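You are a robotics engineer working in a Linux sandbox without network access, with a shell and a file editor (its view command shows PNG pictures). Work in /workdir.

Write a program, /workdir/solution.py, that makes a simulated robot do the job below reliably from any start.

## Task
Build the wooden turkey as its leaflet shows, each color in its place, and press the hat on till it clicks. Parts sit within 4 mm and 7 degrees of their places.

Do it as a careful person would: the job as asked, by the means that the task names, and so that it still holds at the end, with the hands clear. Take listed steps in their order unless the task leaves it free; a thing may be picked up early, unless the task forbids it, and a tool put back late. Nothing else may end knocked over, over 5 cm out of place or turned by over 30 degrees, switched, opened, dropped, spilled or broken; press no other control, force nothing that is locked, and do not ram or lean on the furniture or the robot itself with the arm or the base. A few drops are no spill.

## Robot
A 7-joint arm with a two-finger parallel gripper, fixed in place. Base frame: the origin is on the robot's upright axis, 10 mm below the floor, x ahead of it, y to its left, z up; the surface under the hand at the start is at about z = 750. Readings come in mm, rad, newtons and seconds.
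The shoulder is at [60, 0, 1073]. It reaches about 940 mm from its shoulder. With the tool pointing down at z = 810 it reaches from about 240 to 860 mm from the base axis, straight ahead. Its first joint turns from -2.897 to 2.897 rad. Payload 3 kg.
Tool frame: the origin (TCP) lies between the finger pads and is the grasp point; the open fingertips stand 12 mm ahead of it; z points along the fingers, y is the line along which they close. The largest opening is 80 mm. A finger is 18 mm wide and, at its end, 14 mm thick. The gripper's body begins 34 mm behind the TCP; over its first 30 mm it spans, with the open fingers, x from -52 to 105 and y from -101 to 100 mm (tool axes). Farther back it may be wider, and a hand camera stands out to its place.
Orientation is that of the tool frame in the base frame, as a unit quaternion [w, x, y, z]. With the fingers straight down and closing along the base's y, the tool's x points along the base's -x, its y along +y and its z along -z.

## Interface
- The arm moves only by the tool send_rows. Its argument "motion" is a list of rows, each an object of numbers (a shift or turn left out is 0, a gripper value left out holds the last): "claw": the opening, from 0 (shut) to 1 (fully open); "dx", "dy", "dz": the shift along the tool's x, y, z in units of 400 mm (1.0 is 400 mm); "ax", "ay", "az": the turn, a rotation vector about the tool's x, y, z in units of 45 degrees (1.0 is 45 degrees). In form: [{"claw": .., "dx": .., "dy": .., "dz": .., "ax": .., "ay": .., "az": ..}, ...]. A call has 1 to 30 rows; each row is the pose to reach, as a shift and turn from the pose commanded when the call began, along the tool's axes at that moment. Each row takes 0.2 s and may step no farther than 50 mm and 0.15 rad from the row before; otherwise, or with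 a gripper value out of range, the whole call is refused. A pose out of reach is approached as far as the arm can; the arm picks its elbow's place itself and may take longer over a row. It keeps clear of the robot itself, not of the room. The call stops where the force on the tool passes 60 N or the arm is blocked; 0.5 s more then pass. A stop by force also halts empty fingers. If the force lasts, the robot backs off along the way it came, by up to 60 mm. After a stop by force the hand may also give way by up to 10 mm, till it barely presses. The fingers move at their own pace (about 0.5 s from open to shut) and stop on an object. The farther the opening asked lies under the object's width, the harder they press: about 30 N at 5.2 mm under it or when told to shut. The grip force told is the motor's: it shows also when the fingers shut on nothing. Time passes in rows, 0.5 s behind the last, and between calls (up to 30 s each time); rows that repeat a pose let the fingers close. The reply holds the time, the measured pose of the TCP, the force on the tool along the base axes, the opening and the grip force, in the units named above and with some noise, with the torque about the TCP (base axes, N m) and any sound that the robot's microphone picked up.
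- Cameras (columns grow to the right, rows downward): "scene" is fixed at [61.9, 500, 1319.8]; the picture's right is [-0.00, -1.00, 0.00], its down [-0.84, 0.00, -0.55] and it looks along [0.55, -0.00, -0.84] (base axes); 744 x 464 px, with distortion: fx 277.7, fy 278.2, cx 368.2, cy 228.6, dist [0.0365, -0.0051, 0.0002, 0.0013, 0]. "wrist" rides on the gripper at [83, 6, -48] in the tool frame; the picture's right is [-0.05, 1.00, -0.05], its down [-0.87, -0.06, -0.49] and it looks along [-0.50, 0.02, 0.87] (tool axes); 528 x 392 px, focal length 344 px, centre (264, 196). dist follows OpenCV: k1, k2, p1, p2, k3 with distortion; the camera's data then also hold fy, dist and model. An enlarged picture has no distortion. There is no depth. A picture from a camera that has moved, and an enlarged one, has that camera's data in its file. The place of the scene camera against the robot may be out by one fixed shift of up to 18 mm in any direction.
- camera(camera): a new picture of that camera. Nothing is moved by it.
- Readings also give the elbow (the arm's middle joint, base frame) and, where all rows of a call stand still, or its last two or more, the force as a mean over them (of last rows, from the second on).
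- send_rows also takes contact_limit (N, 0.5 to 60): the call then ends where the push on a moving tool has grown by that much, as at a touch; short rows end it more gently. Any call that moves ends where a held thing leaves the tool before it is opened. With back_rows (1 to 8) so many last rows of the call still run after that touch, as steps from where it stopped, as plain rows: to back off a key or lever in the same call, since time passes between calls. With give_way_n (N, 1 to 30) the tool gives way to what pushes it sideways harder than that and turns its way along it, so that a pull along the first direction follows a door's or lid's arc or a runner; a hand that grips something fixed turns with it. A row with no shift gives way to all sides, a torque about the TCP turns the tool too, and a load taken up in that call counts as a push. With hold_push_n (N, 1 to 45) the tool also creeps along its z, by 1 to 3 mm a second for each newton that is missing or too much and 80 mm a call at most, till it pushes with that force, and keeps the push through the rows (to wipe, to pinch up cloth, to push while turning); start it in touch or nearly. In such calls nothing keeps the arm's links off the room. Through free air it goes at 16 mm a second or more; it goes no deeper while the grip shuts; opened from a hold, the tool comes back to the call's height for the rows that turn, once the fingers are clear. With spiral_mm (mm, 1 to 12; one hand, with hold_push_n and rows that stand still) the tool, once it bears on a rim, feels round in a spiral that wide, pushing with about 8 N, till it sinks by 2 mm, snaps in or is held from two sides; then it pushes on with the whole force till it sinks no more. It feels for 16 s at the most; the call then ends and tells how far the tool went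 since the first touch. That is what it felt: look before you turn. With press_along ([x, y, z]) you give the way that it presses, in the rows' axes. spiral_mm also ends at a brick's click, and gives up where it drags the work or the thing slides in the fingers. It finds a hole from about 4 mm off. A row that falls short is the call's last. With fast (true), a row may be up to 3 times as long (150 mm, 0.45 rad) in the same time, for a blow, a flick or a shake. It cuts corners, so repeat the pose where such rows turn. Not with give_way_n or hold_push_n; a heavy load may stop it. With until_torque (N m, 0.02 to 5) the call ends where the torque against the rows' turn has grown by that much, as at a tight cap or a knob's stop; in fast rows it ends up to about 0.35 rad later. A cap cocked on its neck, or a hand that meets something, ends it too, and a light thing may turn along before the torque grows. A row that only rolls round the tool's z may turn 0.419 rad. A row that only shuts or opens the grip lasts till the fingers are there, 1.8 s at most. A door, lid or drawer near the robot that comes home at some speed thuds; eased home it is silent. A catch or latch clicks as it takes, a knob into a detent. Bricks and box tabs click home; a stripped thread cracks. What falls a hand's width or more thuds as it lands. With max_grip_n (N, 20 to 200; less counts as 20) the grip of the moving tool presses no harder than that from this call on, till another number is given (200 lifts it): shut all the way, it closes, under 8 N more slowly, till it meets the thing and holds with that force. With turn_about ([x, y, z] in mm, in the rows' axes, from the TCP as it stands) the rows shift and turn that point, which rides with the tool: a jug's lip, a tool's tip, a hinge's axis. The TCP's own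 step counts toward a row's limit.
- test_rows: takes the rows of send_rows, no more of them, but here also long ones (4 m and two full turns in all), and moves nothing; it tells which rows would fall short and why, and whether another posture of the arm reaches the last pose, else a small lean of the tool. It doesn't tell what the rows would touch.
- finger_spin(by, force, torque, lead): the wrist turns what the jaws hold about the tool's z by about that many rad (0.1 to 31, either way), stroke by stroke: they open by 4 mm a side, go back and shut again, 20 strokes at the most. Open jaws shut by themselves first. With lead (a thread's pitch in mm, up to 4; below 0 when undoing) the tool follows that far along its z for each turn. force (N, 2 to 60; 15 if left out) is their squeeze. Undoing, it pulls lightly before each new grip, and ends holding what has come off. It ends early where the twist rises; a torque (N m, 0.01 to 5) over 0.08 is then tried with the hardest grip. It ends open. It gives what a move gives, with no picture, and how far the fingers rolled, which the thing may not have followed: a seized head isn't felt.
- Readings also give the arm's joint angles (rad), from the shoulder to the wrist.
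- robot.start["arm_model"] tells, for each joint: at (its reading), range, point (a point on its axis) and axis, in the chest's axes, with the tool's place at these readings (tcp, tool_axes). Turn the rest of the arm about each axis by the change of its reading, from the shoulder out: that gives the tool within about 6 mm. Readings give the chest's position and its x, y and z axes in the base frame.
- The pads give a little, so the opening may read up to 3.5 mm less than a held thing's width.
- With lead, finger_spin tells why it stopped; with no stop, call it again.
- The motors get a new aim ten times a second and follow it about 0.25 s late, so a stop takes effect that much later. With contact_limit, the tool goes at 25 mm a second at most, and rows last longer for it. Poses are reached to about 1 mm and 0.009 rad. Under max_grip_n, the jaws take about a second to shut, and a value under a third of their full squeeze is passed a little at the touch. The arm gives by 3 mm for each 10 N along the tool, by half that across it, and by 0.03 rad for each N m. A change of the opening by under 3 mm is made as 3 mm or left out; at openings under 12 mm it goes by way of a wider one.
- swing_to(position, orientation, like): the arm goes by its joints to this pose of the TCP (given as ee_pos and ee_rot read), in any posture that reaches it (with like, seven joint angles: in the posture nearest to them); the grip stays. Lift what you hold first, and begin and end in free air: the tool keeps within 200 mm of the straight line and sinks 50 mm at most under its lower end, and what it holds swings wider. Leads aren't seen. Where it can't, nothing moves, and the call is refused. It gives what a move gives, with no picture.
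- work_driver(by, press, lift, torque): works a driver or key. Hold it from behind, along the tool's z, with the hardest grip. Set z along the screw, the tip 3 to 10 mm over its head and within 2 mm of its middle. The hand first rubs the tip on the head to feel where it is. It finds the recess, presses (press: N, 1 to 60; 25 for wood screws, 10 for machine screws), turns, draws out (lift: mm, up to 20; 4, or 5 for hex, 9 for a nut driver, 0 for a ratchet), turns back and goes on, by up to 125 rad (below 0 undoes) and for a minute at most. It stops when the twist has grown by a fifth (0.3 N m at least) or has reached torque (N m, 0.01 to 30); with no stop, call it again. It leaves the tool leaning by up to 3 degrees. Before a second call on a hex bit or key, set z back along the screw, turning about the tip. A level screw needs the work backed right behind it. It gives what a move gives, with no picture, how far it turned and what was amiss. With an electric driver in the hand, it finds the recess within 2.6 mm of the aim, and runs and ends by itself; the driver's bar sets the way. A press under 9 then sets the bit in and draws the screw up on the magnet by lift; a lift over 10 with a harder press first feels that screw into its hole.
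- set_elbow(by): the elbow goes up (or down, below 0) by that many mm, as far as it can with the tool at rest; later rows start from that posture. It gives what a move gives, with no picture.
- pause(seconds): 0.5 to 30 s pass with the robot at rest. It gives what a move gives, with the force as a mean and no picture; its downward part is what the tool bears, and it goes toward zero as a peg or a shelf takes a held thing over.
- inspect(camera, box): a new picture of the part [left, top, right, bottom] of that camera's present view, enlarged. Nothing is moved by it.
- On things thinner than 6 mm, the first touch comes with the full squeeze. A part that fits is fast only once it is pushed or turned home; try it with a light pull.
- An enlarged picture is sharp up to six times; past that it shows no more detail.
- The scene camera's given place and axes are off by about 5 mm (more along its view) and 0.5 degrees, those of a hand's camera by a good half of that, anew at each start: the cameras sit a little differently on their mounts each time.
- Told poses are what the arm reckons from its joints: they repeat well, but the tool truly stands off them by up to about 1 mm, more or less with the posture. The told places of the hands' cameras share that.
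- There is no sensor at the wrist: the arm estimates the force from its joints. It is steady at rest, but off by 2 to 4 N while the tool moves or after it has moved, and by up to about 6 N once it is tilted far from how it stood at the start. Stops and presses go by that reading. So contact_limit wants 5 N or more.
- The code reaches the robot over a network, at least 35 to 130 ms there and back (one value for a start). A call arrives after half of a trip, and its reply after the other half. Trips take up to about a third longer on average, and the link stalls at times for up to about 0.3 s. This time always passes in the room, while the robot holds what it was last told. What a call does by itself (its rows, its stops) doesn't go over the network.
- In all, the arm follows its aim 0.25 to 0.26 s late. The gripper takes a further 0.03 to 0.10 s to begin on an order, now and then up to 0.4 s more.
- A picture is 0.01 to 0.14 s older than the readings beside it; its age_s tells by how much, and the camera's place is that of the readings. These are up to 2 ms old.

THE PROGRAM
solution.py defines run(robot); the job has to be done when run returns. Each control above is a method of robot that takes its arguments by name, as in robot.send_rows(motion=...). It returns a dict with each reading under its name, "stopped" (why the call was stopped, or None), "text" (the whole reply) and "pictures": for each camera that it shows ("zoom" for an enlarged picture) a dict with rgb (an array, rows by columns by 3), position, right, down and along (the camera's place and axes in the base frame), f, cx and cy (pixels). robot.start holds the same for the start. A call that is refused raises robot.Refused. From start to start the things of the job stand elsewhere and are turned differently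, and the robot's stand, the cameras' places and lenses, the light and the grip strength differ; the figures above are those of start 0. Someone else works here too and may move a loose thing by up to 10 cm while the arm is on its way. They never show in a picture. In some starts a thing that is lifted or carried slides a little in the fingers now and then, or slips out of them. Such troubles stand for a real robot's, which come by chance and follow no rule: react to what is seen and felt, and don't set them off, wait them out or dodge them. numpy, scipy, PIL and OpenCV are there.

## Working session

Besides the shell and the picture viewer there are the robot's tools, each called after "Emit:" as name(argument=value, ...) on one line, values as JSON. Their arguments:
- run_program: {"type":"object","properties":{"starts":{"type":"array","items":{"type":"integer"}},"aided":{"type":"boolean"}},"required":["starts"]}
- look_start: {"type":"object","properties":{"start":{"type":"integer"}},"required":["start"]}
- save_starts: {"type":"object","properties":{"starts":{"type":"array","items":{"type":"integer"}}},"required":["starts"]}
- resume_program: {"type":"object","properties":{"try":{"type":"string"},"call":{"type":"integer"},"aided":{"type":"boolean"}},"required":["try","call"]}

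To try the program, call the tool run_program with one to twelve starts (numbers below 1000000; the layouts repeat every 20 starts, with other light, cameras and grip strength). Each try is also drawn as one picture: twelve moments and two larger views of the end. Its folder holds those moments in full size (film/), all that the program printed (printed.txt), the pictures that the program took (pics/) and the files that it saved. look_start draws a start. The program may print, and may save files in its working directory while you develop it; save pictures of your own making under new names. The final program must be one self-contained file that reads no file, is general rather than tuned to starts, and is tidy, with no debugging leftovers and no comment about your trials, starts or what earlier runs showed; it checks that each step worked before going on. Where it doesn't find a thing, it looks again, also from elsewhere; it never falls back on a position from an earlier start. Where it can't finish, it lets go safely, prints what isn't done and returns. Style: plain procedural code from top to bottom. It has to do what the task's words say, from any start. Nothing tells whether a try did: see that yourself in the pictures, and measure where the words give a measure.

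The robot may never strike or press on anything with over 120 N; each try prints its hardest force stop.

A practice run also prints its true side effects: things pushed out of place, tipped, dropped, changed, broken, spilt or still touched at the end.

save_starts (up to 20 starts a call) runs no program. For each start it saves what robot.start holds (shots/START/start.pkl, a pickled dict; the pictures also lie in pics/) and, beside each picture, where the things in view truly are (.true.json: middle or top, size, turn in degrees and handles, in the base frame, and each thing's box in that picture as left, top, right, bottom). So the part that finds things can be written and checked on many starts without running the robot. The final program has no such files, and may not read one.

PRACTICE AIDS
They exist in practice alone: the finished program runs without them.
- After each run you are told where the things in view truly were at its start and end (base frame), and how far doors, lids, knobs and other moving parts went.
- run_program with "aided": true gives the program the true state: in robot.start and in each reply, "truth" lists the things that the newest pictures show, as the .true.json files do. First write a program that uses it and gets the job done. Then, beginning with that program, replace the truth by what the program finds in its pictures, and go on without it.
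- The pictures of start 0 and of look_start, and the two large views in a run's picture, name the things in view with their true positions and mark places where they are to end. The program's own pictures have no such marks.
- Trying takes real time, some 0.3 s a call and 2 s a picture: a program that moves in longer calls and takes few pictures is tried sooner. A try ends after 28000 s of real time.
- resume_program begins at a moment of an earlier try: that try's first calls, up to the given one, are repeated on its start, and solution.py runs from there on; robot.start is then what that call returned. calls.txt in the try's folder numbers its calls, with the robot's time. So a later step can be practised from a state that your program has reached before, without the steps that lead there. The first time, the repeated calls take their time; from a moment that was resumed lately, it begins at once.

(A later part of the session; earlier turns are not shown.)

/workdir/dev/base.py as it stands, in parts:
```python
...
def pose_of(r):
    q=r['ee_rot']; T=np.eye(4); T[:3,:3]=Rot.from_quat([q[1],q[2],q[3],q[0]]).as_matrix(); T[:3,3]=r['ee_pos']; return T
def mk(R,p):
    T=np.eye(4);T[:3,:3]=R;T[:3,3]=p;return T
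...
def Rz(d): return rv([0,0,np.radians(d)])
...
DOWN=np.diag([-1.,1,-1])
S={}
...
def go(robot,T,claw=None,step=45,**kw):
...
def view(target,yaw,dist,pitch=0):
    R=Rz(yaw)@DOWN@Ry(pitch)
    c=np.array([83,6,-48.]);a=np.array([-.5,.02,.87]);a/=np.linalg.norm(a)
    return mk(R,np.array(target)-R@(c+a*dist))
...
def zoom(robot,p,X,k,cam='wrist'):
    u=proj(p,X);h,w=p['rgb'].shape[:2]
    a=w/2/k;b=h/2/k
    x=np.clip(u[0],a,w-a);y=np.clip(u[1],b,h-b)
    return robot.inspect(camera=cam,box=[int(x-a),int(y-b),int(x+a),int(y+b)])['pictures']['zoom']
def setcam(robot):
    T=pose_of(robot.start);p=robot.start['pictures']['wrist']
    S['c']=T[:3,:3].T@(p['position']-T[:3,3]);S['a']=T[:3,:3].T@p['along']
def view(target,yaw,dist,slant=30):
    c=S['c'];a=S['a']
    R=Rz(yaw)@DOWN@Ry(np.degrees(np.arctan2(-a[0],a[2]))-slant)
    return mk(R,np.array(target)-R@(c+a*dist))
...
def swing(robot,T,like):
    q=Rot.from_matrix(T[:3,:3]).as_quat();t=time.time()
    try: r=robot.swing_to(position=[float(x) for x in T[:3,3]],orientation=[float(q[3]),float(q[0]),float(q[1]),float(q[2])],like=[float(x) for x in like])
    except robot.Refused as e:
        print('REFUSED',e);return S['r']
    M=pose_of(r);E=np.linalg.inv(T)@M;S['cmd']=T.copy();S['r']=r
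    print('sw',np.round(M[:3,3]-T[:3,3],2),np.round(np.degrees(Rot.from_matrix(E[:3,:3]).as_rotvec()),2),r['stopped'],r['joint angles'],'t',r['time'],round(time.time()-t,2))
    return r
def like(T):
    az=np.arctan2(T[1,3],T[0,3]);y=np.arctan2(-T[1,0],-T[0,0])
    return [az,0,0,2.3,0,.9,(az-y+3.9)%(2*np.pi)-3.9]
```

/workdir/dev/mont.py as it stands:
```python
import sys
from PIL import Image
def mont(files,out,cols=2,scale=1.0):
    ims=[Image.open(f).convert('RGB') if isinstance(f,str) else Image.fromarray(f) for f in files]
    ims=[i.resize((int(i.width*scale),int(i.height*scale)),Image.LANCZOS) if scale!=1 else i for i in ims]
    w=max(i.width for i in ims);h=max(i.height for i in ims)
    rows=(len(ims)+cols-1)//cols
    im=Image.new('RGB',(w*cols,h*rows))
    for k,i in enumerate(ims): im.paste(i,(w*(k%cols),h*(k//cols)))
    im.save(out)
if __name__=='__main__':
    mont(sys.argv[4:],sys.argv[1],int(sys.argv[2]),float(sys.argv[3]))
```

Emit:
run_program(starts=[20,21,22,23,24,25,26,27,28,29], aided=true)

```text
start 20: the program ran to its end; ended at 44 s after 50 calls; force stops 0; side effects: none; picture: runs/010_start20/film.png
truly, at the start (base frame, mm): turkey body middle [423.0, 423.0, 800.0], turned 125.0 degrees; large orange feather middle [235.0, 598.0, 820.0], turned -48.0 degrees; large red feather middle [340.0, 636.0, 820.0], turned -48.0 degrees; large yellow feather middle [225.0, 763.0, 820.0], turned -48.0 degrees; large orange feather middle [283.0, 699.0, 820.0], turned -48.0 degrees; large red feather middle [177.0, 662.0, 820.0], turned -48.0 degrees; small green feather middle [565.0, 264.0, 801.0], turned -60.0 degrees; small green feather middle [58.0, 598.0, 801.0], turned -49.0 degrees; small cream feather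 middle [723.0, 218.0, 801.0], turned -40.0 degrees; small cream feather middle [689.0, 266.0, 801.0], turned -54.0 degrees; turkey wing middle [639.0, 335.0, 791.0], turned 127.0 degrees; turkey wing middle [537.0, 69.0, 791.0], turned 133.0 degrees; turkey head middle [673.0, 172.0, 771.0], turned 133.0 degrees; orange pumpkin middle [161.0, 480.0, 775.0], turned 57.0 degrees; white pumpkin middle [454.0, 146.0, 775.0], turned 1.0 degrees; turkey hat middle [622.0, 101.0, 770.0], turned -26.0 degrees
truly, at the end (base frame, mm): turkey body middle [423.0, 423.0, 800.0], turned 125.0 degrees; large orange feather middle [235.0, 598.0, 820.0], turned -48.0 degrees; large red feather middle [340.0, 636.0, 820.0], turned -48.0 degrees; large yellow feather middle [225.0, 763.0, 820.0], turned -48.0 degrees; large orange feather middle [283.0, 699.0, 820.0], turned -48.0 degrees; large red feather middle [177.0, 662.0, 820.0], turned -48.0 degrees; small green feather middle [565.0, 264.0, 801.0], turned -60.0 degrees; small green feather middle [58.0, 598.0, 801.0], turned -49.0 degrees; small cream feather middle [723.0, 218.0, 801.0], turned -40.0 degrees; small cream feather middle [689.0, 266.0, 801.0], turned -54.0 degrees; turkey wing middle [639.0, 335.0, 791.0], turned 127.0 degrees; turkey wing middle [537.0, 69.0, 791.0], turned 133.0 degrees; turkey head middle [673.0, 172.0, 771.0], turned 133.0 degrees; orange pumpkin middle [161.0, 480.0, 775.0], turned 57.0 degrees; white pumpkin middle [454.0, 146.0, 775.0], turned 1.0 degrees; turkey hat middle [622.0, 101.0, 770.0], turned -26.0 degrees

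start 21: the program ran to its end; ended at 44 s after 50 calls; force stops 0; side effects: none; picture: runs/010_start21/film.png
truly, at the start (base frame, mm): turkey body middle [559.0, 131.0, 788.0], turned -159.0 degrees; large red feather middle [410.0, 484.0, 809.0], turned -70.0 degrees; large orange feather middle [523.0, 479.0, 809.0], turned -70.0 degrees; large yellow feather middle [493.0, 560.0, 809.0], turned -70.0 degrees; large red feather middle [553.0, 398.0, 809.0], turned -70.0 degrees; large orange feather middle [440.0, 402.0, 809.0], turned -70.0 degrees; small green feather middle [626.0, 38.0, 790.0], turned 130.0 degrees; small cream feather middle [674.0, -63.0, 790.0], turned -62.0 degrees; small green feather middle [539.0, -216.0, 790.0], turned 134.0 degrees; small cream feather middle [270.0, 490.0, 790.0], turned 108.0 degrees; turkey wing middle [543.0, -75.0, 780.0], turned 131.0 degrees; turkey wing middle [721.0, -117.0, 780.0], turned -54.0 degrees; turkey head middle [584.0, -16.0, 760.0], turned -6.0 degrees; orange pumpkin middle [334.0, 320.0, 764.0], turned -102.0 degrees; white pumpkin middle [528.0, -135.0, 764.0], turned 147.0 degrees; turkey hat middle [445.0, -221.0, 759.0], turned 55.0 degrees
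truly, at the end (base frame, mm): turkey body middle [559.0, 131.0, 788.0], turned -159.0 degrees; large red feather middle [410.0, 484.0, 809.0], turned -70.0 degrees; large orange feather middle [523.0, 479.0, 809.0], turned -70.0 degrees; large yellow feather middle [493.0, 560.0, 809.0], turned -70.0 degrees; large red feather middle [553.0, 398.0, 809.0], turned -70.0 degrees; large orange feather middle [440.0, 402.0, 809.0], turned -70.0 degrees; small green feather middle [626.0, 38.0, 790.0], turned 130.0 degrees; small cream feather middle [674.0, -63.0, 790.0], turned -62.0 degrees; small green feather middle [539.0, -216.0, 790.0], turned 134.0 degrees; small cream feather middle [270.0, 490.0, 790.0], turned 108.0 degrees; turkey wing middle [543.0, -75.0, 780.0], turned 131.0 degrees; turkey wing middle [721.0, -117.0, 780.0], turned -54.0 degrees; turkey head middle [584.0, -16.0, 760.0], turned -6.0 degrees; orange pumpkin middle [334.0, 320.0, 764.0], turned -102.0 degrees; white pumpkin middle [528.0, -135.0, 764.0], turned 147.0 degrees; turkey hat middle [445.0, -221.0, 759.0], turned 55.0 degrees

start 22: the program ran to its end; ended at 43 s after 50 calls; force stops 0; side effects: none; picture: runs/010_start22/film.png
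truly, at the start (base frame, mm): turkey body middle [651.0, 110.0, 787.0], turned -164.0 degrees; large red feather middle [466.0, 443.0, 807.0], turned -77.0 degrees; large orange feather middle [485.0, 364.0, 807.0], turned -77.0 degrees; large yellow feather middle [551.0, 504.0, 807.0], turned -77.0 degrees; large red feather middle [589.0, 348.0, 807.0], turned -77.0 degrees; large orange feather middle [570.0, 426.0, 807.0], turned -77.0 degrees; small cream feather middle [752.0, -153.0, 789.0], turned -74.0 degrees; small green feather middle [753.0, -241.0, 789.0], turned 103.0 degrees; small green feather middle [693.0, -88.0, 789.0], turned -69.0 degrees; small cream feather middle [344.0, 467.0, 789.0], turned -75.0 degrees; turkey wing middle [632.0, -144.0, 779.0], turned -78.0 degrees; turkey wing middle [539.0, -289.0, 779.0], turned 99.0 degrees; turkey head middle [635.0, -396.0, 751.0], turned -67.0 degrees; white pumpkin middle [594.0, -254.0, 764.0], turned 115.0 degrees; orange pumpkin middle [368.0, 318.0, 764.0], turned -21.0 degrees; turkey hat middle [701.0, -256.0, 760.0], turned 57.0 degrees
truly, at the end (base frame, mm): turkey body middle [651.0, 110.0, 787.0], turned -164.0 degrees; large red feather middle [466.0, 443.0, 807.0], turned -77.0 degrees; large orange feather middle [485.0, 364.0, 807.0], turned -77.0 degrees; large yellow feather middle [551.0, 504.0, 807.0], turned -77.0 degrees; large red feather middle [589.0, 348.0, 807.0], turned -77.0 degrees; large orange feather middle [570.0, 426.0, 807.0], turned -77.0 degrees; small cream feather middle [752.0, -153.0, 789.0], turned -74.0 degrees; small green feather middle [753.0, -241.0, 789.0], turned 103.0 degrees; small green feather middle [693.0, -88.0, 789.0], turned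 -69.0 degrees; small cream feather middle [344.0, 467.0, 789.0], turned -75.0 degrees; turkey wing middle [632.0, -144.0, 779.0], turned -78.0 degrees; turkey wing middle [539.0, -289.0, 779.0], turned 99.0 degrees; turkey head middle [635.0, -396.0, 751.0], turned -67.0 degrees; white pumpkin middle [594.0, -254.0, 764.0], turned 115.0 degrees; orange pumpkin middle [368.0, 318.0, 764.0], turned -21.0 degrees; turkey hat middle [701.0, -256.0, 760.0], turned 57.0 degrees

start 23: the program ran to its end; ended at 44 s after 50 calls; force stops 0; side effects: none; picture: runs/010_start23/film.png
truly, at the start (base frame, mm): turkey body middle [555.0, 202.0, 796.0], turned 100.0 degrees; large red feather middle [364.0, 481.0, 817.0], turned -60.0 degrees; large orange feather middle [407.0, 406.0, 817.0], turned -60.0 degrees; large yellow feather middle [433.0, 570.0, 817.0], turned -60.0 degrees; large red feather middle [518.0, 421.0, 817.0], turned -60.0 degrees; large orange feather middle [475.0, 495.0, 817.0], turned -60.0 degrees; small cream feather middle [711.0, 56.0, 798.0], turned 131.0 degrees; small green feather middle [835.0, -59.0, 798.0], turned 129.0 degrees; small green feather middle [667.0, -188.0, 798.0], turned -51.0 degrees; small cream feather middle [677.0, -52.0, 798.0], turned 145.0 degrees; turkey wing middle [253.0, 453.0, 788.0], turned 120.0 degrees; turkey wing middle [762.0, 30.0, 788.0], turned -64.0 degrees; turkey head middle [767.0, -101.0, 768.0], turned -73.0 degrees; orange pumpkin middle [626.0, -73.0, 771.0], turned -84.0 degrees; white pumpkin middle [628.0, -277.0, 766.0], turned 75.0 degrees; turkey hat middle [313.0, 318.0, 766.0], turned 52.0 degrees
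truly, at the end (base frame, mm): turkey body middle [555.0, 202.0, 796.0], turned 100.0 degrees; large red feather middle [364.0, 481.0, 817.0], turned -60.0 degrees; large orange feather middle [407.0, 406.0, 817.0], turned -60.0 degrees; large yellow feather middle [433.0, 570.0, 817.0], turned -60.0 degrees; large red feather middle [518.0, 421.0, 817.0], turned -60.0 degrees; large orange feather middle [475.0, 495.0, 817.0], turned -60.0 degrees; small cream feather middle [711.0, 56.0, 798.0], turned 131.0 degrees; small green feather middle [835.0, -59.0, 798.0], turned 129.0 degrees; small green feather middle [667.0, -188.0, 798.0], turned -51.0 degrees; small cream feather middle [677.0, -52.0, 798.0], turned 145.0 degrees; turkey wing middle [253.0, 453.0, 788.0], turned 120.0 degrees; turkey wing middle [762.0, 30.0, 788.0], turned -64.0 degrees; turkey head middle [767.0, -101.0, 768.0], turned -73.0 degrees; orange pumpkin middle [626.0, -73.0, 771.0], turned -84.0 degrees; white pumpkin middle [628.0, -277.0, 766.0], turned 75.0 degrees; turkey hat middle [313.0, 318.0, 766.0], turned 52.0 degrees

start 24: the program ran to its end; ended at 42 s after 50 calls; force stops 0; side effects: none; picture: runs/010_start24/film.png
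truly, at the start (base frame, mm): turkey body middle [423.0, 499.0, 790.0], turned -120.0 degrees; large red feather middle [290.0, 646.0, 810.0], turned -31.0 degrees; large orange feather middle [218.0, 688.0, 810.0], turned -31.0 degrees; large yellow feather middle [145.0, 731.0, 810.0], turned -31.0 degrees; large red feather middle [129.0, 623.0, 810.0], turned -31.0 degrees; large orange feather middle [203.0, 579.0, 810.0], turned -31.0 degrees; small green feather middle [613.0, 301.0, 791.0], turned 165.0 degrees; small cream feather middle [658.0, 403.0, 791.0], turned -17.0 degrees; small green feather middle [701.0, 167.0, 791.0], turned -15.0 degrees; small cream feather middle [48.0, 545.0, 791.0], turned -31.0 degrees; turkey wing middle [605.0, 381.0, 782.0], turned -34.0 degrees; turkey wing middle [761.0, 348.0, 782.0], turned -25.0 degrees; turkey head middle [754.0, 270.0, 763.0], turned 96.0 degrees; orange pumpkin middle [169.0, 469.0, 766.0], turned -136.0 degrees; white pumpkin middle [692.0, 340.0, 766.0], turned 89.0 degrees; turkey hat middle [575.0, 218.0, 761.0], turned 26.0 degrees
truly, at the end (base frame, mm): turkey body middle [423.0, 499.0, 790.0], turned -120.0 degrees; large red feather middle [290.0, 646.0, 810.0], turned -31.0 degrees; large orange feather middle [218.0, 688.0, 810.0], turned -31.0 degrees; large yellow feather middle [145.0, 731.0, 810.0], turned -31.0 degrees; large red feather middle [129.0, 623.0, 810.0], turned -31.0 degrees; large orange feather middle [203.0, 579.0, 810.0], turned -31.0 degrees; small cream feather middle [48.0, 545.0, 791.0], turned -31.0 degrees; turkey wing middle [605.0, 381.0, 782.0], turned -34.0 degrees; orange pumpkin middle [169.0, 469.0, 766.0], turned -136.0 degrees; turkey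 hat middle [575.0, 218.0, 761.0], turned 26.0 degrees; turkey leaflet middle [602.0, 706.0, 873.0], turned -31.0 degrees; large feather rack middle [160.0, 591.0, 752.0], turned -31.0 degrees; small feather rack middle [652.0, 281.0, 752.0], turned -15.0 degrees

start 25: the program ran to its end; ended at 43 s after 50 calls; force stops 0; side effects: none; picture: runs/010_start25/film.png
truly, at the start (base frame, mm): turkey body middle [538.0, 217.0, 785.0], turned 60.0 degrees; large orange feather middle [377.0, 462.0, 805.0], turned -58.0 degrees; large red feather middle [270.0, 443.0, 805.0], turned -58.0 degrees; large yellow feather middle [333.0, 531.0, 805.0], turned -58.0 degrees; large red feather middle [421.0, 392.0, 805.0], turned -58.0 degrees; large orange feather middle [315.0, 373.0, 805.0], turned -58.0 degrees; small green feather middle [724.0, -21.0, 787.0], turned 139.0 degrees; small cream feather middle [191.0, 416.0, 787.0], turned 106.0 degrees; small cream feather middle [770.0, -71.0, 787.0], turned 150.0 degrees; small green feather middle [651.0, -175.0, 787.0], turned -36.0 degrees; turkey wing middle [665.0, 66.0, 777.0], turned 136.0 degrees; turkey wing middle [626.0, -35.0, 777.0], turned -44.0 degrees; turkey head middle [636.0, -107.0, 758.0], turned 157.0 degrees; white pumpkin middle [244.0, 298.0, 761.0], turned 104.0 degrees; orange pumpkin middle [539.0, -77.0, 761.0], turned 0.0 degrees; turkey hat middle [617.0, -236.0, 757.0], turned 172.0 degrees
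truly, at the end (base frame, mm): turkey body middle [538.0, 217.0, 785.0], turned 60.0 degrees; large orange feather middle [377.0, 462.0, 805.0], turned -58.0 degrees; large red feather middle [270.0, 443.0, 805.0], turned -58.0 degrees; large yellow feather middle [333.0, 531.0, 805.0], turned -58.0 degrees; large red feather middle [421.0, 392.0, 805.0], turned -58.0 degrees; large orange feather middle [315.0, 373.0, 805.0], turned -58.0 degrees; small cream feather middle [191.0, 416.0, 787.0], turned 106.0 degrees; small green feather middle [651.0, -175.0, 787.0], turned -36.0 degrees; turkey wing middle [665.0, 66.0, 777.0], turned 136.0 degrees; turkey head middle [636.0, -107.0, 758.0], turned 157.0 degrees; white pumpkin middle [244.0, 298.0, 761.0], turned 104.0 degrees; orange pumpkin middle [539.0, -77.0, 761.0], turned 0.0 degrees; turkey leaflet middle [757.0, 362.0, 869.0], turned -53.0 degrees; small feather rack middle [649.0, -70.0, 748.0], turned -44.0 degrees; large feather rack middle [283.0, 402.0, 748.0], turned -58.0 degrees

start 26: the program ran to its end; ended at 43 s after 50 calls; force stops 0; side effects: none; picture: runs/010_start26/film.png
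truly, at the start (base frame, mm): turkey body middle [425.0, 396.0, 778.0], turned -121.0 degrees; large red feather middle [149.0, 646.0, 798.0], turned -44.0 degrees; large orange feather middle [208.0, 589.0, 798.0], turned -44.0 degrees; large yellow feather middle [188.0, 745.0, 798.0], turned -44.0 degrees; large red feather middle [306.0, 632.0, 798.0], turned -44.0 degrees; large orange feather middle [247.0, 688.0, 798.0], turned -44.0 degrees; small cream feather middle [698.0, 166.0, 780.0], turned 149.0 degrees; small green feather middle [571.0, 37.0, 780.0], turned -42.0 degrees; small green feather middle [36.0, 582.0, 780.0], turned -51.0 degrees; small cream feather middle [532.0, 211.0, 780.0], turned 126.0 degrees; turkey wing middle [627.0, 235.0, 770.0], turned -34.0 degrees; turkey wing middle [610.0, 279.0, 770.0], turned -57.0 degrees; turkey head middle [514.0, 15.0, 747.0], turned -33.0 degrees; white pumpkin middle [674.0, 54.0, 748.0], turned -7.0 degrees; orange pumpkin middle [123.0, 487.0, 755.0], turned 22.0 degrees; turkey hat middle [469.0, 88.0, 750.0], turned -20.0 degrees
truly, at the end (base frame, mm): turkey body middle [425.0, 396.0, 778.0], turned -121.0 degrees; large red feather middle [149.0, 646.0, 798.0], turned -44.0 degrees; large orange feather middle [208.0, 589.0, 798.0], turned -44.0 degrees; large yellow feather middle [188.0, 745.0, 798.0], turned -44.0 degrees; large red feather middle [306.0, 632.0, 798.0], turned -44.0 degrees; large orange feather middle [247.0, 688.0, 798.0], turned -44.0 degrees; small cream feather middle [698.0, 166.0, 780.0], turned 149.0 degrees; small green feather middle [571.0, 37.0, 780.0], turned -42.0 degrees; small green feather middle [36.0, 582.0, 780.0], turned -51.0 degrees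; small cream feather middle [532.0, 211.0, 780.0], turned 126.0 degrees; turkey wing middle [627.0, 235.0, 770.0], turned -34.0 degrees; turkey wing middle [610.0, 279.0, 770.0], turned -57.0 degrees; turkey head middle [514.0, 15.0, 747.0], turned -33.0 degrees; white pumpkin middle [674.0, 54.0, 748.0], turned -7.0 degrees; orange pumpkin middle [123.0, 487.0, 755.0], turned 22.0 degrees; turkey hat middle [469.0, 88.0, 750.0], turned -20.0 degrees

start 27: the program ran to its end; ended at 43 s after 50 calls; force stops 0; side effects: none; picture: runs/010_start27/film.png
truly, at the start (base frame, mm): turkey body middle [519.0, 178.0, 780.0], turned -144.0 degrees; large orange feather middle [391.0, 587.0, 801.0], turned -58.0 degrees; large red feather middle [328.0, 499.0, 801.0], turned -58.0 degrees; large yellow feather middle [435.0, 517.0, 801.0], turned -58.0 degrees; large red feather middle [480.0, 447.0, 801.0], turned -58.0 degrees; large orange feather middle [373.0, 428.0, 801.0], turned -58.0 degrees; small green feather middle [738.0, 35.0, 782.0], turned 119.0 degrees; small cream feather middle [714.0, 106.0, 782.0], turned -57.0 degrees; small cream feather middle [618.0, -157.0, 782.0], turned 112.0 degrees; small green feather middle [222.0, 467.0, 782.0], turned 122.0 degrees; turkey wing middle [804.0, -33.0, 772.0], turned 123.0 degrees; turkey wing middle [652.0, 17.0, 772.0], turned 123.0 degrees; turkey head middle [747.0, -56.0, 753.0], turned -98.0 degrees; white pumpkin middle [590.0, -36.0, 757.0], turned -12.0 degrees; orange pumpkin middle [304.0, 351.0, 757.0], turned 121.0 degrees; turkey hat middle [693.0, -151.0, 752.0], turned -163.0 degrees
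truly, at the end (base frame, mm): turkey body middle [519.0, 178.0, 780.0], turned -144.0 degrees; large orange feather middle [391.0, 587.0, 801.0], turned -58.0 degrees; large red feather middle [328.0, 499.0, 801.0], turned -58.0 degrees; large yellow feather middle [435.0, 517.0, 801.0], turned -58.0 degrees; large red feather middle [480.0, 447.0, 801.0], turned -58.0 degrees; large orange feather middle [373.0, 428.0, 801.0], turned -58.0 degrees; small green feather middle [738.0, 35.0, 782.0], turned 119.0 degrees; small cream feather middle [714.0, 106.0, 782.0], turned -57.0 degrees; small cream feather middle [618.0, -157.0, 782.0], turned 112.0 degrees; small green feather middle [222.0, 467.0, 782.0], turned 122.0 degrees; turkey wing middle [804.0, -33.0, 772.0], turned 123.0 degrees; turkey wing middle [652.0, 17.0, 772.0], turned 123.0 degrees; turkey head middle [747.0, -56.0, 753.0], turned -98.0 degrees; white pumpkin middle [590.0, -36.0, 757.0], turned -12.0 degrees; orange pumpkin middle [304.0, 351.0, 757.0], turned 121.0 degrees; turkey hat middle [693.0, -151.0, 752.0], turned -163.0 degrees

start 28: the program ran to its end; ended at 42 s after 50 calls; force stops 0; side effects: none; picture: runs/010_start28/film.png
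truly, at the start (base frame, mm): turkey body middle [405.0, 420.0, 791.0], turned 122.0 degrees; large orange feather middle [176.0, 544.0, 812.0], turned -41.0 degrees; large red feather middle [277.0, 595.0, 812.0], turned -41.0 degrees; large yellow feather middle [146.0, 709.0, 812.0], turned -41.0 degrees; large orange feather middle [211.0, 652.0, 812.0], turned -41.0 degrees; large red feather middle [109.0, 602.0, 812.0], turned -41.0 degrees; small green feather middle [543.0, 198.0, 793.0], turned 155.0 degrees; small green feather middle [13.0, 538.0, 793.0], turned -40.0 degrees; small cream feather middle [652.0, 275.0, 793.0], turned 146.0 degrees; small cream feather middle [580.0, 323.0, 793.0], turned 146.0 degrees; turkey wing middle [742.0, 211.0, 783.0], turned -20.0 degrees; turkey wing middle [597.0, 75.0, 783.0], turned 141.0 degrees; turkey head middle [598.0, 129.0, 760.0], turned 32.0 degrees; orange pumpkin middle [108.0, 442.0, 766.0], turned -41.0 degrees; white pumpkin middle [482.0, 148.0, 766.0], turned -29.0 degrees; turkey hat middle [563.0, 20.0, 761.0], turned -75.0 degrees
truly, at the end (base frame, mm): turkey body middle [405.0, 420.0, 791.0], turned 122.0 degrees; large orange feather middle [176.0, 544.0, 812.0], turned -41.0 degrees; large red feather middle [277.0, 595.0, 812.0], turned -41.0 degrees; large yellow feather middle [146.0, 709.0, 812.0], turned -41.0 degrees; large orange feather middle [211.0, 652.0, 812.0], turned -41.0 degrees; large red feather middle [109.0, 602.0, 812.0], turned -41.0 degrees; small green feather middle [543.0, 198.0, 793.0], turned 155.0 degrees; small green feather middle [13.0, 538.0, 793.0], turned -40.0 degrees; small cream feather middle [580.0, 323.0, 793.0], turned 146.0 degrees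; turkey head middle [598.0, 129.0, 760.0], turned 32.0 degrees; orange pumpkin middle [108.0, 442.0, 766.0], turned -41.0 degrees; white pumpkin middle [482.0, 148.0, 766.0], turned -29.0 degrees; turkey hat middle [563.0, 20.0, 761.0], turned -75.0 degrees; turkey leaflet middle [547.0, 630.0, 873.0], turned -46.0 degrees; small feather rack middle [588.0, 179.0, 752.0], turned -34.0 degrees; large feather rack middle [135.0, 564.0, 752.0], turned -41.0 degrees

start 29: the program ran to its end; ended at 43 s after 50 calls; force stops 0; side effects: none; picture: runs/010_start29/film.png
truly, at the start (base frame, mm): turkey body middle [439.0, -167.0, 788.0], turned 15.0 degrees; large orange feather middle [502.0, 80.0, 808.0], turned -83.0 degrees; large orange feather middle [599.0, 135.0, 808.0], turned -83.0 degrees; large yellow feather middle [589.0, 219.0, 808.0], turned -83.0 degrees; large red feather middle [492.0, 166.0, 808.0], turned -83.0 degrees; large red feather middle [609.0, 50.0, 808.0], turned -83.0 degrees; small green feather middle [579.0, -458.0, 789.0], turned 71.0 degrees; small cream feather middle [566.0, -348.0, 789.0], turned 66.0 degrees; small cream feather middle [325.0, -534.0, 789.0], turned 85.0 degrees; small green feather middle [541.0, -522.0, 789.0], turned 71.0 degrees; turkey wing middle [380.0, 183.0, 780.0], turned 97.0 degrees; turkey wing middle [484.0, -403.0, 780.0], turned 103.0 degrees; turkey head middle [323.0, -427.0, 760.0], turned 120.0 degrees; white pumpkin middle [369.0, 64.0, 764.0], turned -69.0 degrees; orange pumpkin middle [497.0, -498.0, 764.0], turned -29.0 degrees; turkey hat middle [462.0, -603.0, 751.0], turned 135.0 degrees
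truly, at the end (base frame, mm): turkey body middle [439.0, -167.0, 788.0], turned 15.0 degrees; large orange feather middle [502.0, 80.0, 808.0], turned -83.0 degrees; large yellow feather middle [589.0, 219.0, 808.0], turned -83.0 degrees; large red feather middle [492.0, 166.0, 808.0], turned -83.0 degrees; small green feather middle [579.0, -458.0, 789.0], turned 71.0 degrees; small cream feather middle [566.0, -348.0, 789.0], turned 66.0 degrees; small cream feather middle [325.0, -534.0, 789.0], turned 85.0 degrees; small green feather middle [541.0, -522.0, 789.0], turned 71.0 degrees; turkey wing middle [380.0, 183.0, 780.0], turned 97.0 degrees; turkey wing middle [484.0, -403.0, 780.0], turned 103.0 degrees; turkey head middle [323.0, -427.0, 760.0], turned 120.0 degrees; white pumpkin middle [369.0, 64.0, 764.0], turned -69.0 degrees; orange pumpkin middle [497.0, -498.0, 764.0], turned -29.0 degrees; turkey hat middle [462.0, -603.0, 751.0], turned 135.0 degrees; small feather rack middle [446.0, -453.0, 750.0], turned -95.0 degrees; turkey leaflet middle [785.0, -275.0, 871.0], turned -89.0 degrees
```

```bash
cd /workdir && cp solution.py dev/collect.py
python3 -c "
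import pickle,sys
sys.path.insert(0,'dev')
from mont import mont
tr,o,_=pickle.load(open('runs/010_start24/survey.pkl','rb'))
print(tr[16:])
mont([o[i][2]['rgb'] for i in (1,3,5,8,10,12,-6,-2,-1)],'view/a.png',3,.9)
for s in (25,28,29): print([ (t['name'],t['size'],t['foot_top_z']) for t in pickle.load(open(f'runs/010_start{s}/survey.pkl','rb'))[0] if 'rack' in t['name'] or 'leaf' in t['name'] or 'body' in t['name']])
"
```

```text
[]
[('turkey body', [228.0, 143.0, 97.0], [737.0, 834.0])]
[('turkey body', [239.0, 150.0, 102.0], [740.0, 842.0])]
[('turkey body', [235.0, 147.0, 100.0], [738.0, 838.0])]
```

View /workdir/view/a.png

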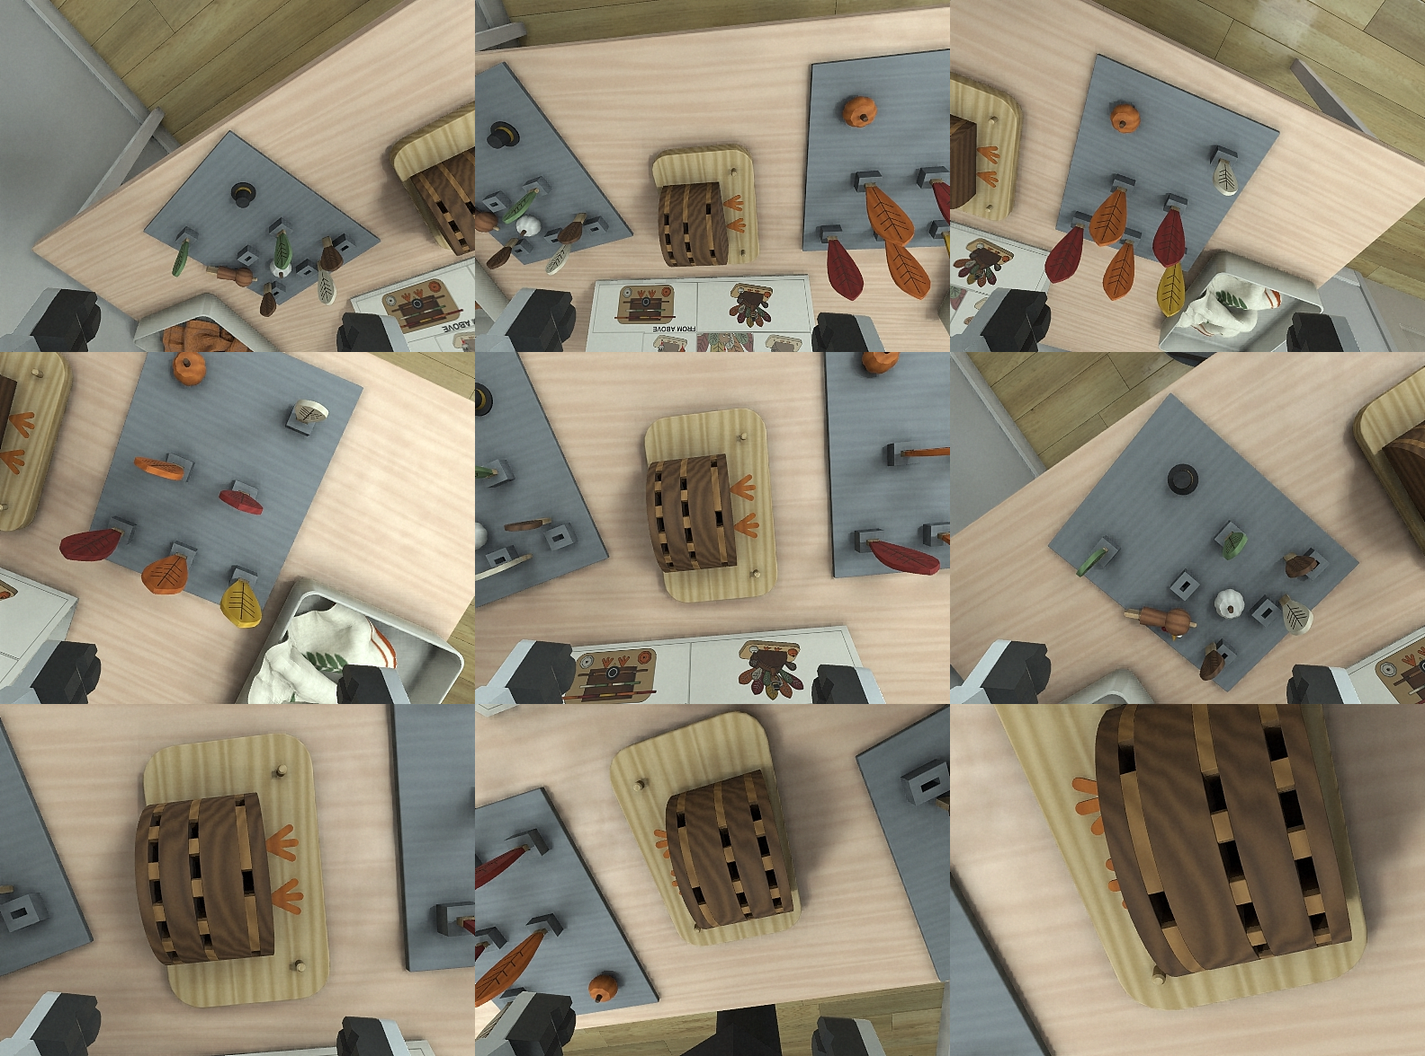

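```bash
cd /workdir && cat dev/base.py > solution.py; cat >> solution.py <<'E'
def run(robot):
    setcam(robot);S['r']=robot.start
    tr=list(robot.start['truth']);out=[]
    def shot(tag,T,Xs=(),k=2):
        r=swing(robot,T,like(T)) if T is not None else S['r']
        p=robot.inspect(camera='wrist',box=[0,0,528,392])['pictures']['zoom']
        out.append((tag,pose_of(r),p,r['joint angles']))
        for X in Xs: out.append((tag+'z',pose_of(r),zoom(robot,p,X,k),r['joint angles']))
    X,yaw={499:([602,706,873],-31),-167:([785,-275,871],-89)}[int(tr[0]['centre'][1])]
    X=np.array(X,float)
    T=pose_of(robot.start);T[2,3]=1100;go(robot,T)
    shot('l',view(X+[0,0,30],yaw+90,400,60),[X+Rz(yaw)@d for d in ([0,20,60],[0,-30,-70])],2.2)
    shot('l',view(X+[0,0,30],yaw+120,400,50));shot('l',view(X+[0,0,30],yaw+60,400,50))
    t=tr[5];c=np.array(t['centre']);y=t['yaw']+180
    T=mk(Rz(y)@DOWN,c+[0,0,110]);swing(robot,T,like(T));shot('pre',None)
    go(robot,T,claw=.35);shot('pre',None)
    T[2,3]=c[2]+43;go(robot,T,step=20);r=go(robot,T,claw=0);print(r['gripper_width'],r['grasp_force'],r['wrist_force'],r['time'])
    T[2,3]+=170;go(robot,T,step=25)
    b=tr[0];y=(b['yaw']-y+90)%180-90+y
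    P=np.array(b['centre'])+Rz(b['yaw'])@[0,51,50+106+12]
    shot('held',mk(Rz(y)@DOWN,P),[P-[0,0,106]],2.5)
    pickle.dump((tr,out),open('leaf.pkl','wb'))
E
```

```text
(no output)
```

Emit:
run_program(starts=[24,29], aided=true)

```text
start 24: the program ran to its end; ended at 19 s after 19 calls; force stops 0; side effects: turkey large4 is still touched; picture: runs/011_start24/film.png
truly, at the start (base frame, mm): turkey body middle [423.0, 499.0, 790.0], turned -120.0 degrees; large red feather middle [290.0, 646.0, 810.0], turned -31.0 degrees; large orange feather middle [218.0, 688.0, 810.0], turned -31.0 degrees; large yellow feather middle [145.0, 731.0, 810.0], turned -31.0 degrees; large red feather middle [129.0, 623.0, 810.0], turned -31.0 degrees; large orange feather middle [203.0, 579.0, 810.0], turned -31.0 degrees; small green feather middle [613.0, 301.0, 791.0], turned 165.0 degrees; small cream feather middle [658.0, 403.0, 791.0], turned -17.0 degrees; small green feather middle [701.0, 167.0, 791.0], turned -15.0 degrees; small cream feather middle [48.0, 545.0, 791.0], turned -31.0 degrees; turkey wing middle [605.0, 381.0, 782.0], turned -34.0 degrees; turkey wing middle [761.0, 348.0, 782.0], turned -25.0 degrees; turkey head middle [754.0, 270.0, 763.0], turned 96.0 degrees; orange pumpkin middle [169.0, 469.0, 766.0], turned -136.0 degrees; white pumpkin middle [692.0, 340.0, 766.0], turned 89.0 degrees; turkey hat middle [575.0, 218.0, 761.0], turned 26.0 degrees
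truly, at the end (base frame, mm): turkey body middle [423.0, 499.0, 790.0], turned -120.0 degrees; large red feather middle [290.0, 646.0, 810.0], turned -31.0 degrees; large orange feather middle [218.0, 689.0, 810.0], turned -31.0 degrees; large yellow feather middle [145.0, 731.0, 810.0], turned -31.0 degrees; large red feather middle [129.0, 623.0, 810.0], turned -31.0 degrees; large orange feather middle [468.0, 474.0, 915.0], turned -120.0 degrees; small cream feather middle [658.0, 403.0, 791.0], turned -17.0 degrees; small cream feather middle [48.0, 545.0, 791.0], turned -31.0 degrees; turkey wing middle [605.0, 381.0, 782.0], turned -34.0 degrees; orange pumpkin middle [169.0, 469.0, 766.0], turned -136.0 degrees; turkey hat middle [575.0, 218.0, 761.0], turned 26.0 degrees; turkey leaflet middle [602.0, 706.0, 873.0], turned -31.0 degrees; small feather rack middle [652.0, 281.0, 752.0], turned -15.0 degrees; large feather rack middle [160.0, 591.0, 752.0], turned -31.0 degrees
sw [-0.3   0.15  0.3 ] [0.05 0.   0.02] None [1.023, 0.077, -0.148, 2.075, 0.182, 0.492, -0.288] t 2.7 1.2
sw [ 0.28 -0.1   0.1 ] [-0.09  0.13  0.  ] None [0.435, 0.457, 0.347, 1.363, 0.103, 1.119, -0.857] t 4.8 1.1
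sw [-0.35 -0.06 -0.6 ] [-0.14 -0.03 -0.12] None [1.307, 0.325, -0.272, 1.56, -0.105, 0.981, 0.599] t 7.5 1.63
sw [ 0.  -0.2 -0.2] [ 0.14  0.08 -0.04] None [1.339, 0.333, -0.01, 2.037, 0.002, 0.77, -1.272] t 10.8 1.84
5.8 29.6 [0.0, 0.1, -0.4] 14.3
sw [-0.07 -0.2  -0.2 ] [-0.1  -0.06 -0.1 ] None [0.826, 0.351, 0.038, 1.899, -0.014, 0.892, -0.18] t 18.5 2.48

start 29: the program ran to its end; ended at 20 s after 19 calls; force stops 0; side effects: turkey large3 is still touched; picture: runs/011_start29/film.png
truly, at the start (base frame, mm): turkey body middle [439.0, -167.0, 788.0], turned 15.0 degrees; large orange feather middle [502.0, 80.0, 808.0], turned -83.0 degrees; large orange feather middle [599.0, 135.0, 808.0], turned -83.0 degrees; large yellow feather middle [589.0, 219.0, 808.0], turned -83.0 degrees; large red feather middle [492.0, 166.0, 808.0], turned -83.0 degrees; large red feather middle [609.0, 50.0, 808.0], turned -83.0 degrees; small green feather middle [579.0, -458.0, 789.0], turned 71.0 degrees; small cream feather middle [566.0, -348.0, 789.0], turned 66.0 degrees; small cream feather middle [325.0, -534.0, 789.0], turned 85.0 degrees; small green feather middle [541.0, -522.0, 789.0], turned 71.0 degrees; turkey wing middle [380.0, 183.0, 780.0], turned 97.0 degrees; turkey wing middle [484.0, -403.0, 780.0], turned 103.0 degrees; turkey head middle [323.0, -427.0, 760.0], turned 120.0 degrees; white pumpkin middle [369.0, 64.0, 764.0], turned -69.0 degrees; orange pumpkin middle [497.0, -498.0, 764.0], turned -29.0 degrees; turkey hat middle [462.0, -603.0, 751.0], turned 135.0 degrees
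truly, at the end (base frame, mm): turkey body middle [439.0, -167.0, 788.0], turned 15.0 degrees; large orange feather middle [502.0, 80.0, 808.0], turned -83.0 degrees; large orange feather middle [599.0, 135.0, 808.0], turned -83.0 degrees; large red feather middle [425.0, -118.0, 915.0], turned -165.0 degrees; small green feather middle [579.0, -458.0, 789.0], turned 71.0 degrees; small cream feather middle [566.0, -348.0, 789.0], turned 66.0 degrees; small cream feather middle [325.0, -534.0, 789.0], turned 85.0 degrees; small green feather middle [541.0, -522.0, 789.0], turned 71.0 degrees; turkey wing middle [382.0, 183.0, 780.0], turned 97.0 degrees; turkey wing middle [484.0, -403.0, 780.0], turned 103.0 degrees; turkey head middle [323.0, -427.0, 760.0], turned 120.0 degrees; white pumpkin middle [370.0, 63.0, 764.0], turned -69.0 degrees; orange pumpkin middle [497.0, -498.0, 764.0], turned -29.0 degrees; turkey hat middle [462.0, -603.0, 751.0], turned 135.0 degrees; large feather rack middle [487.0, 121.0, 750.0], turned -83.0 degrees; small feather rack middle [446.0, -453.0, 750.0], turned -95.0 degrees
sw [ 0.16  0.67 -0.15] [ 0.16  0.13 -0.2 ] None [-0.278, -0.183, -0.237, 2.351, 0.265, 0.635, -0.726] t 3.2 1.59
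sw [ 0.27 -0.7  -0.35] [ 0.    0.11 -0.18] None [-0.824, 0.211, 0.187, 1.691, 0.185, 1.161, -1.253] t 5.5 1.15
sw [-0.08 -0.13 -0.15] [-0.06 -0.06  0.17] None [-0.321, -0.075, 0.068, 2.082, -0.065, 0.913, 0.291] t 8.5 1.73
sw [-0.2  0.3  0.2] [0.16 0.01 0.11] None [0.072, 0.222, 0.019, 2.211, -0.007, 0.707, -1.595] t 11.9 2.03
5.7 43.4 [0.8, 0.6, 0.9] 16.0
sw [-0.4  -0.36 -0.5 ] [ 0.24 -0.08 -0.06] None [-0.394, -0.312, 0.087, 2.74, 0.038, 0.709, -0.602] t 20.2 2.77
```

```bash
cd /workdir && python3 -c "
import pickle,sys
sys.path.insert(0,'dev')
from mont import mont
ims=[]
for s in (24,29):
    tr,o=pickle.load(open(f'runs/011_start{s}/leaf.pkl','rb'))
    ims+=[o[i][2]['rgb'][::-1,::-1] for i in (0,1,2)]+[o[i][2]['rgb'] for i in (6,7,8)]
mont(ims,'view/a.png',3,.9)
"
```

```text
(no output)
```

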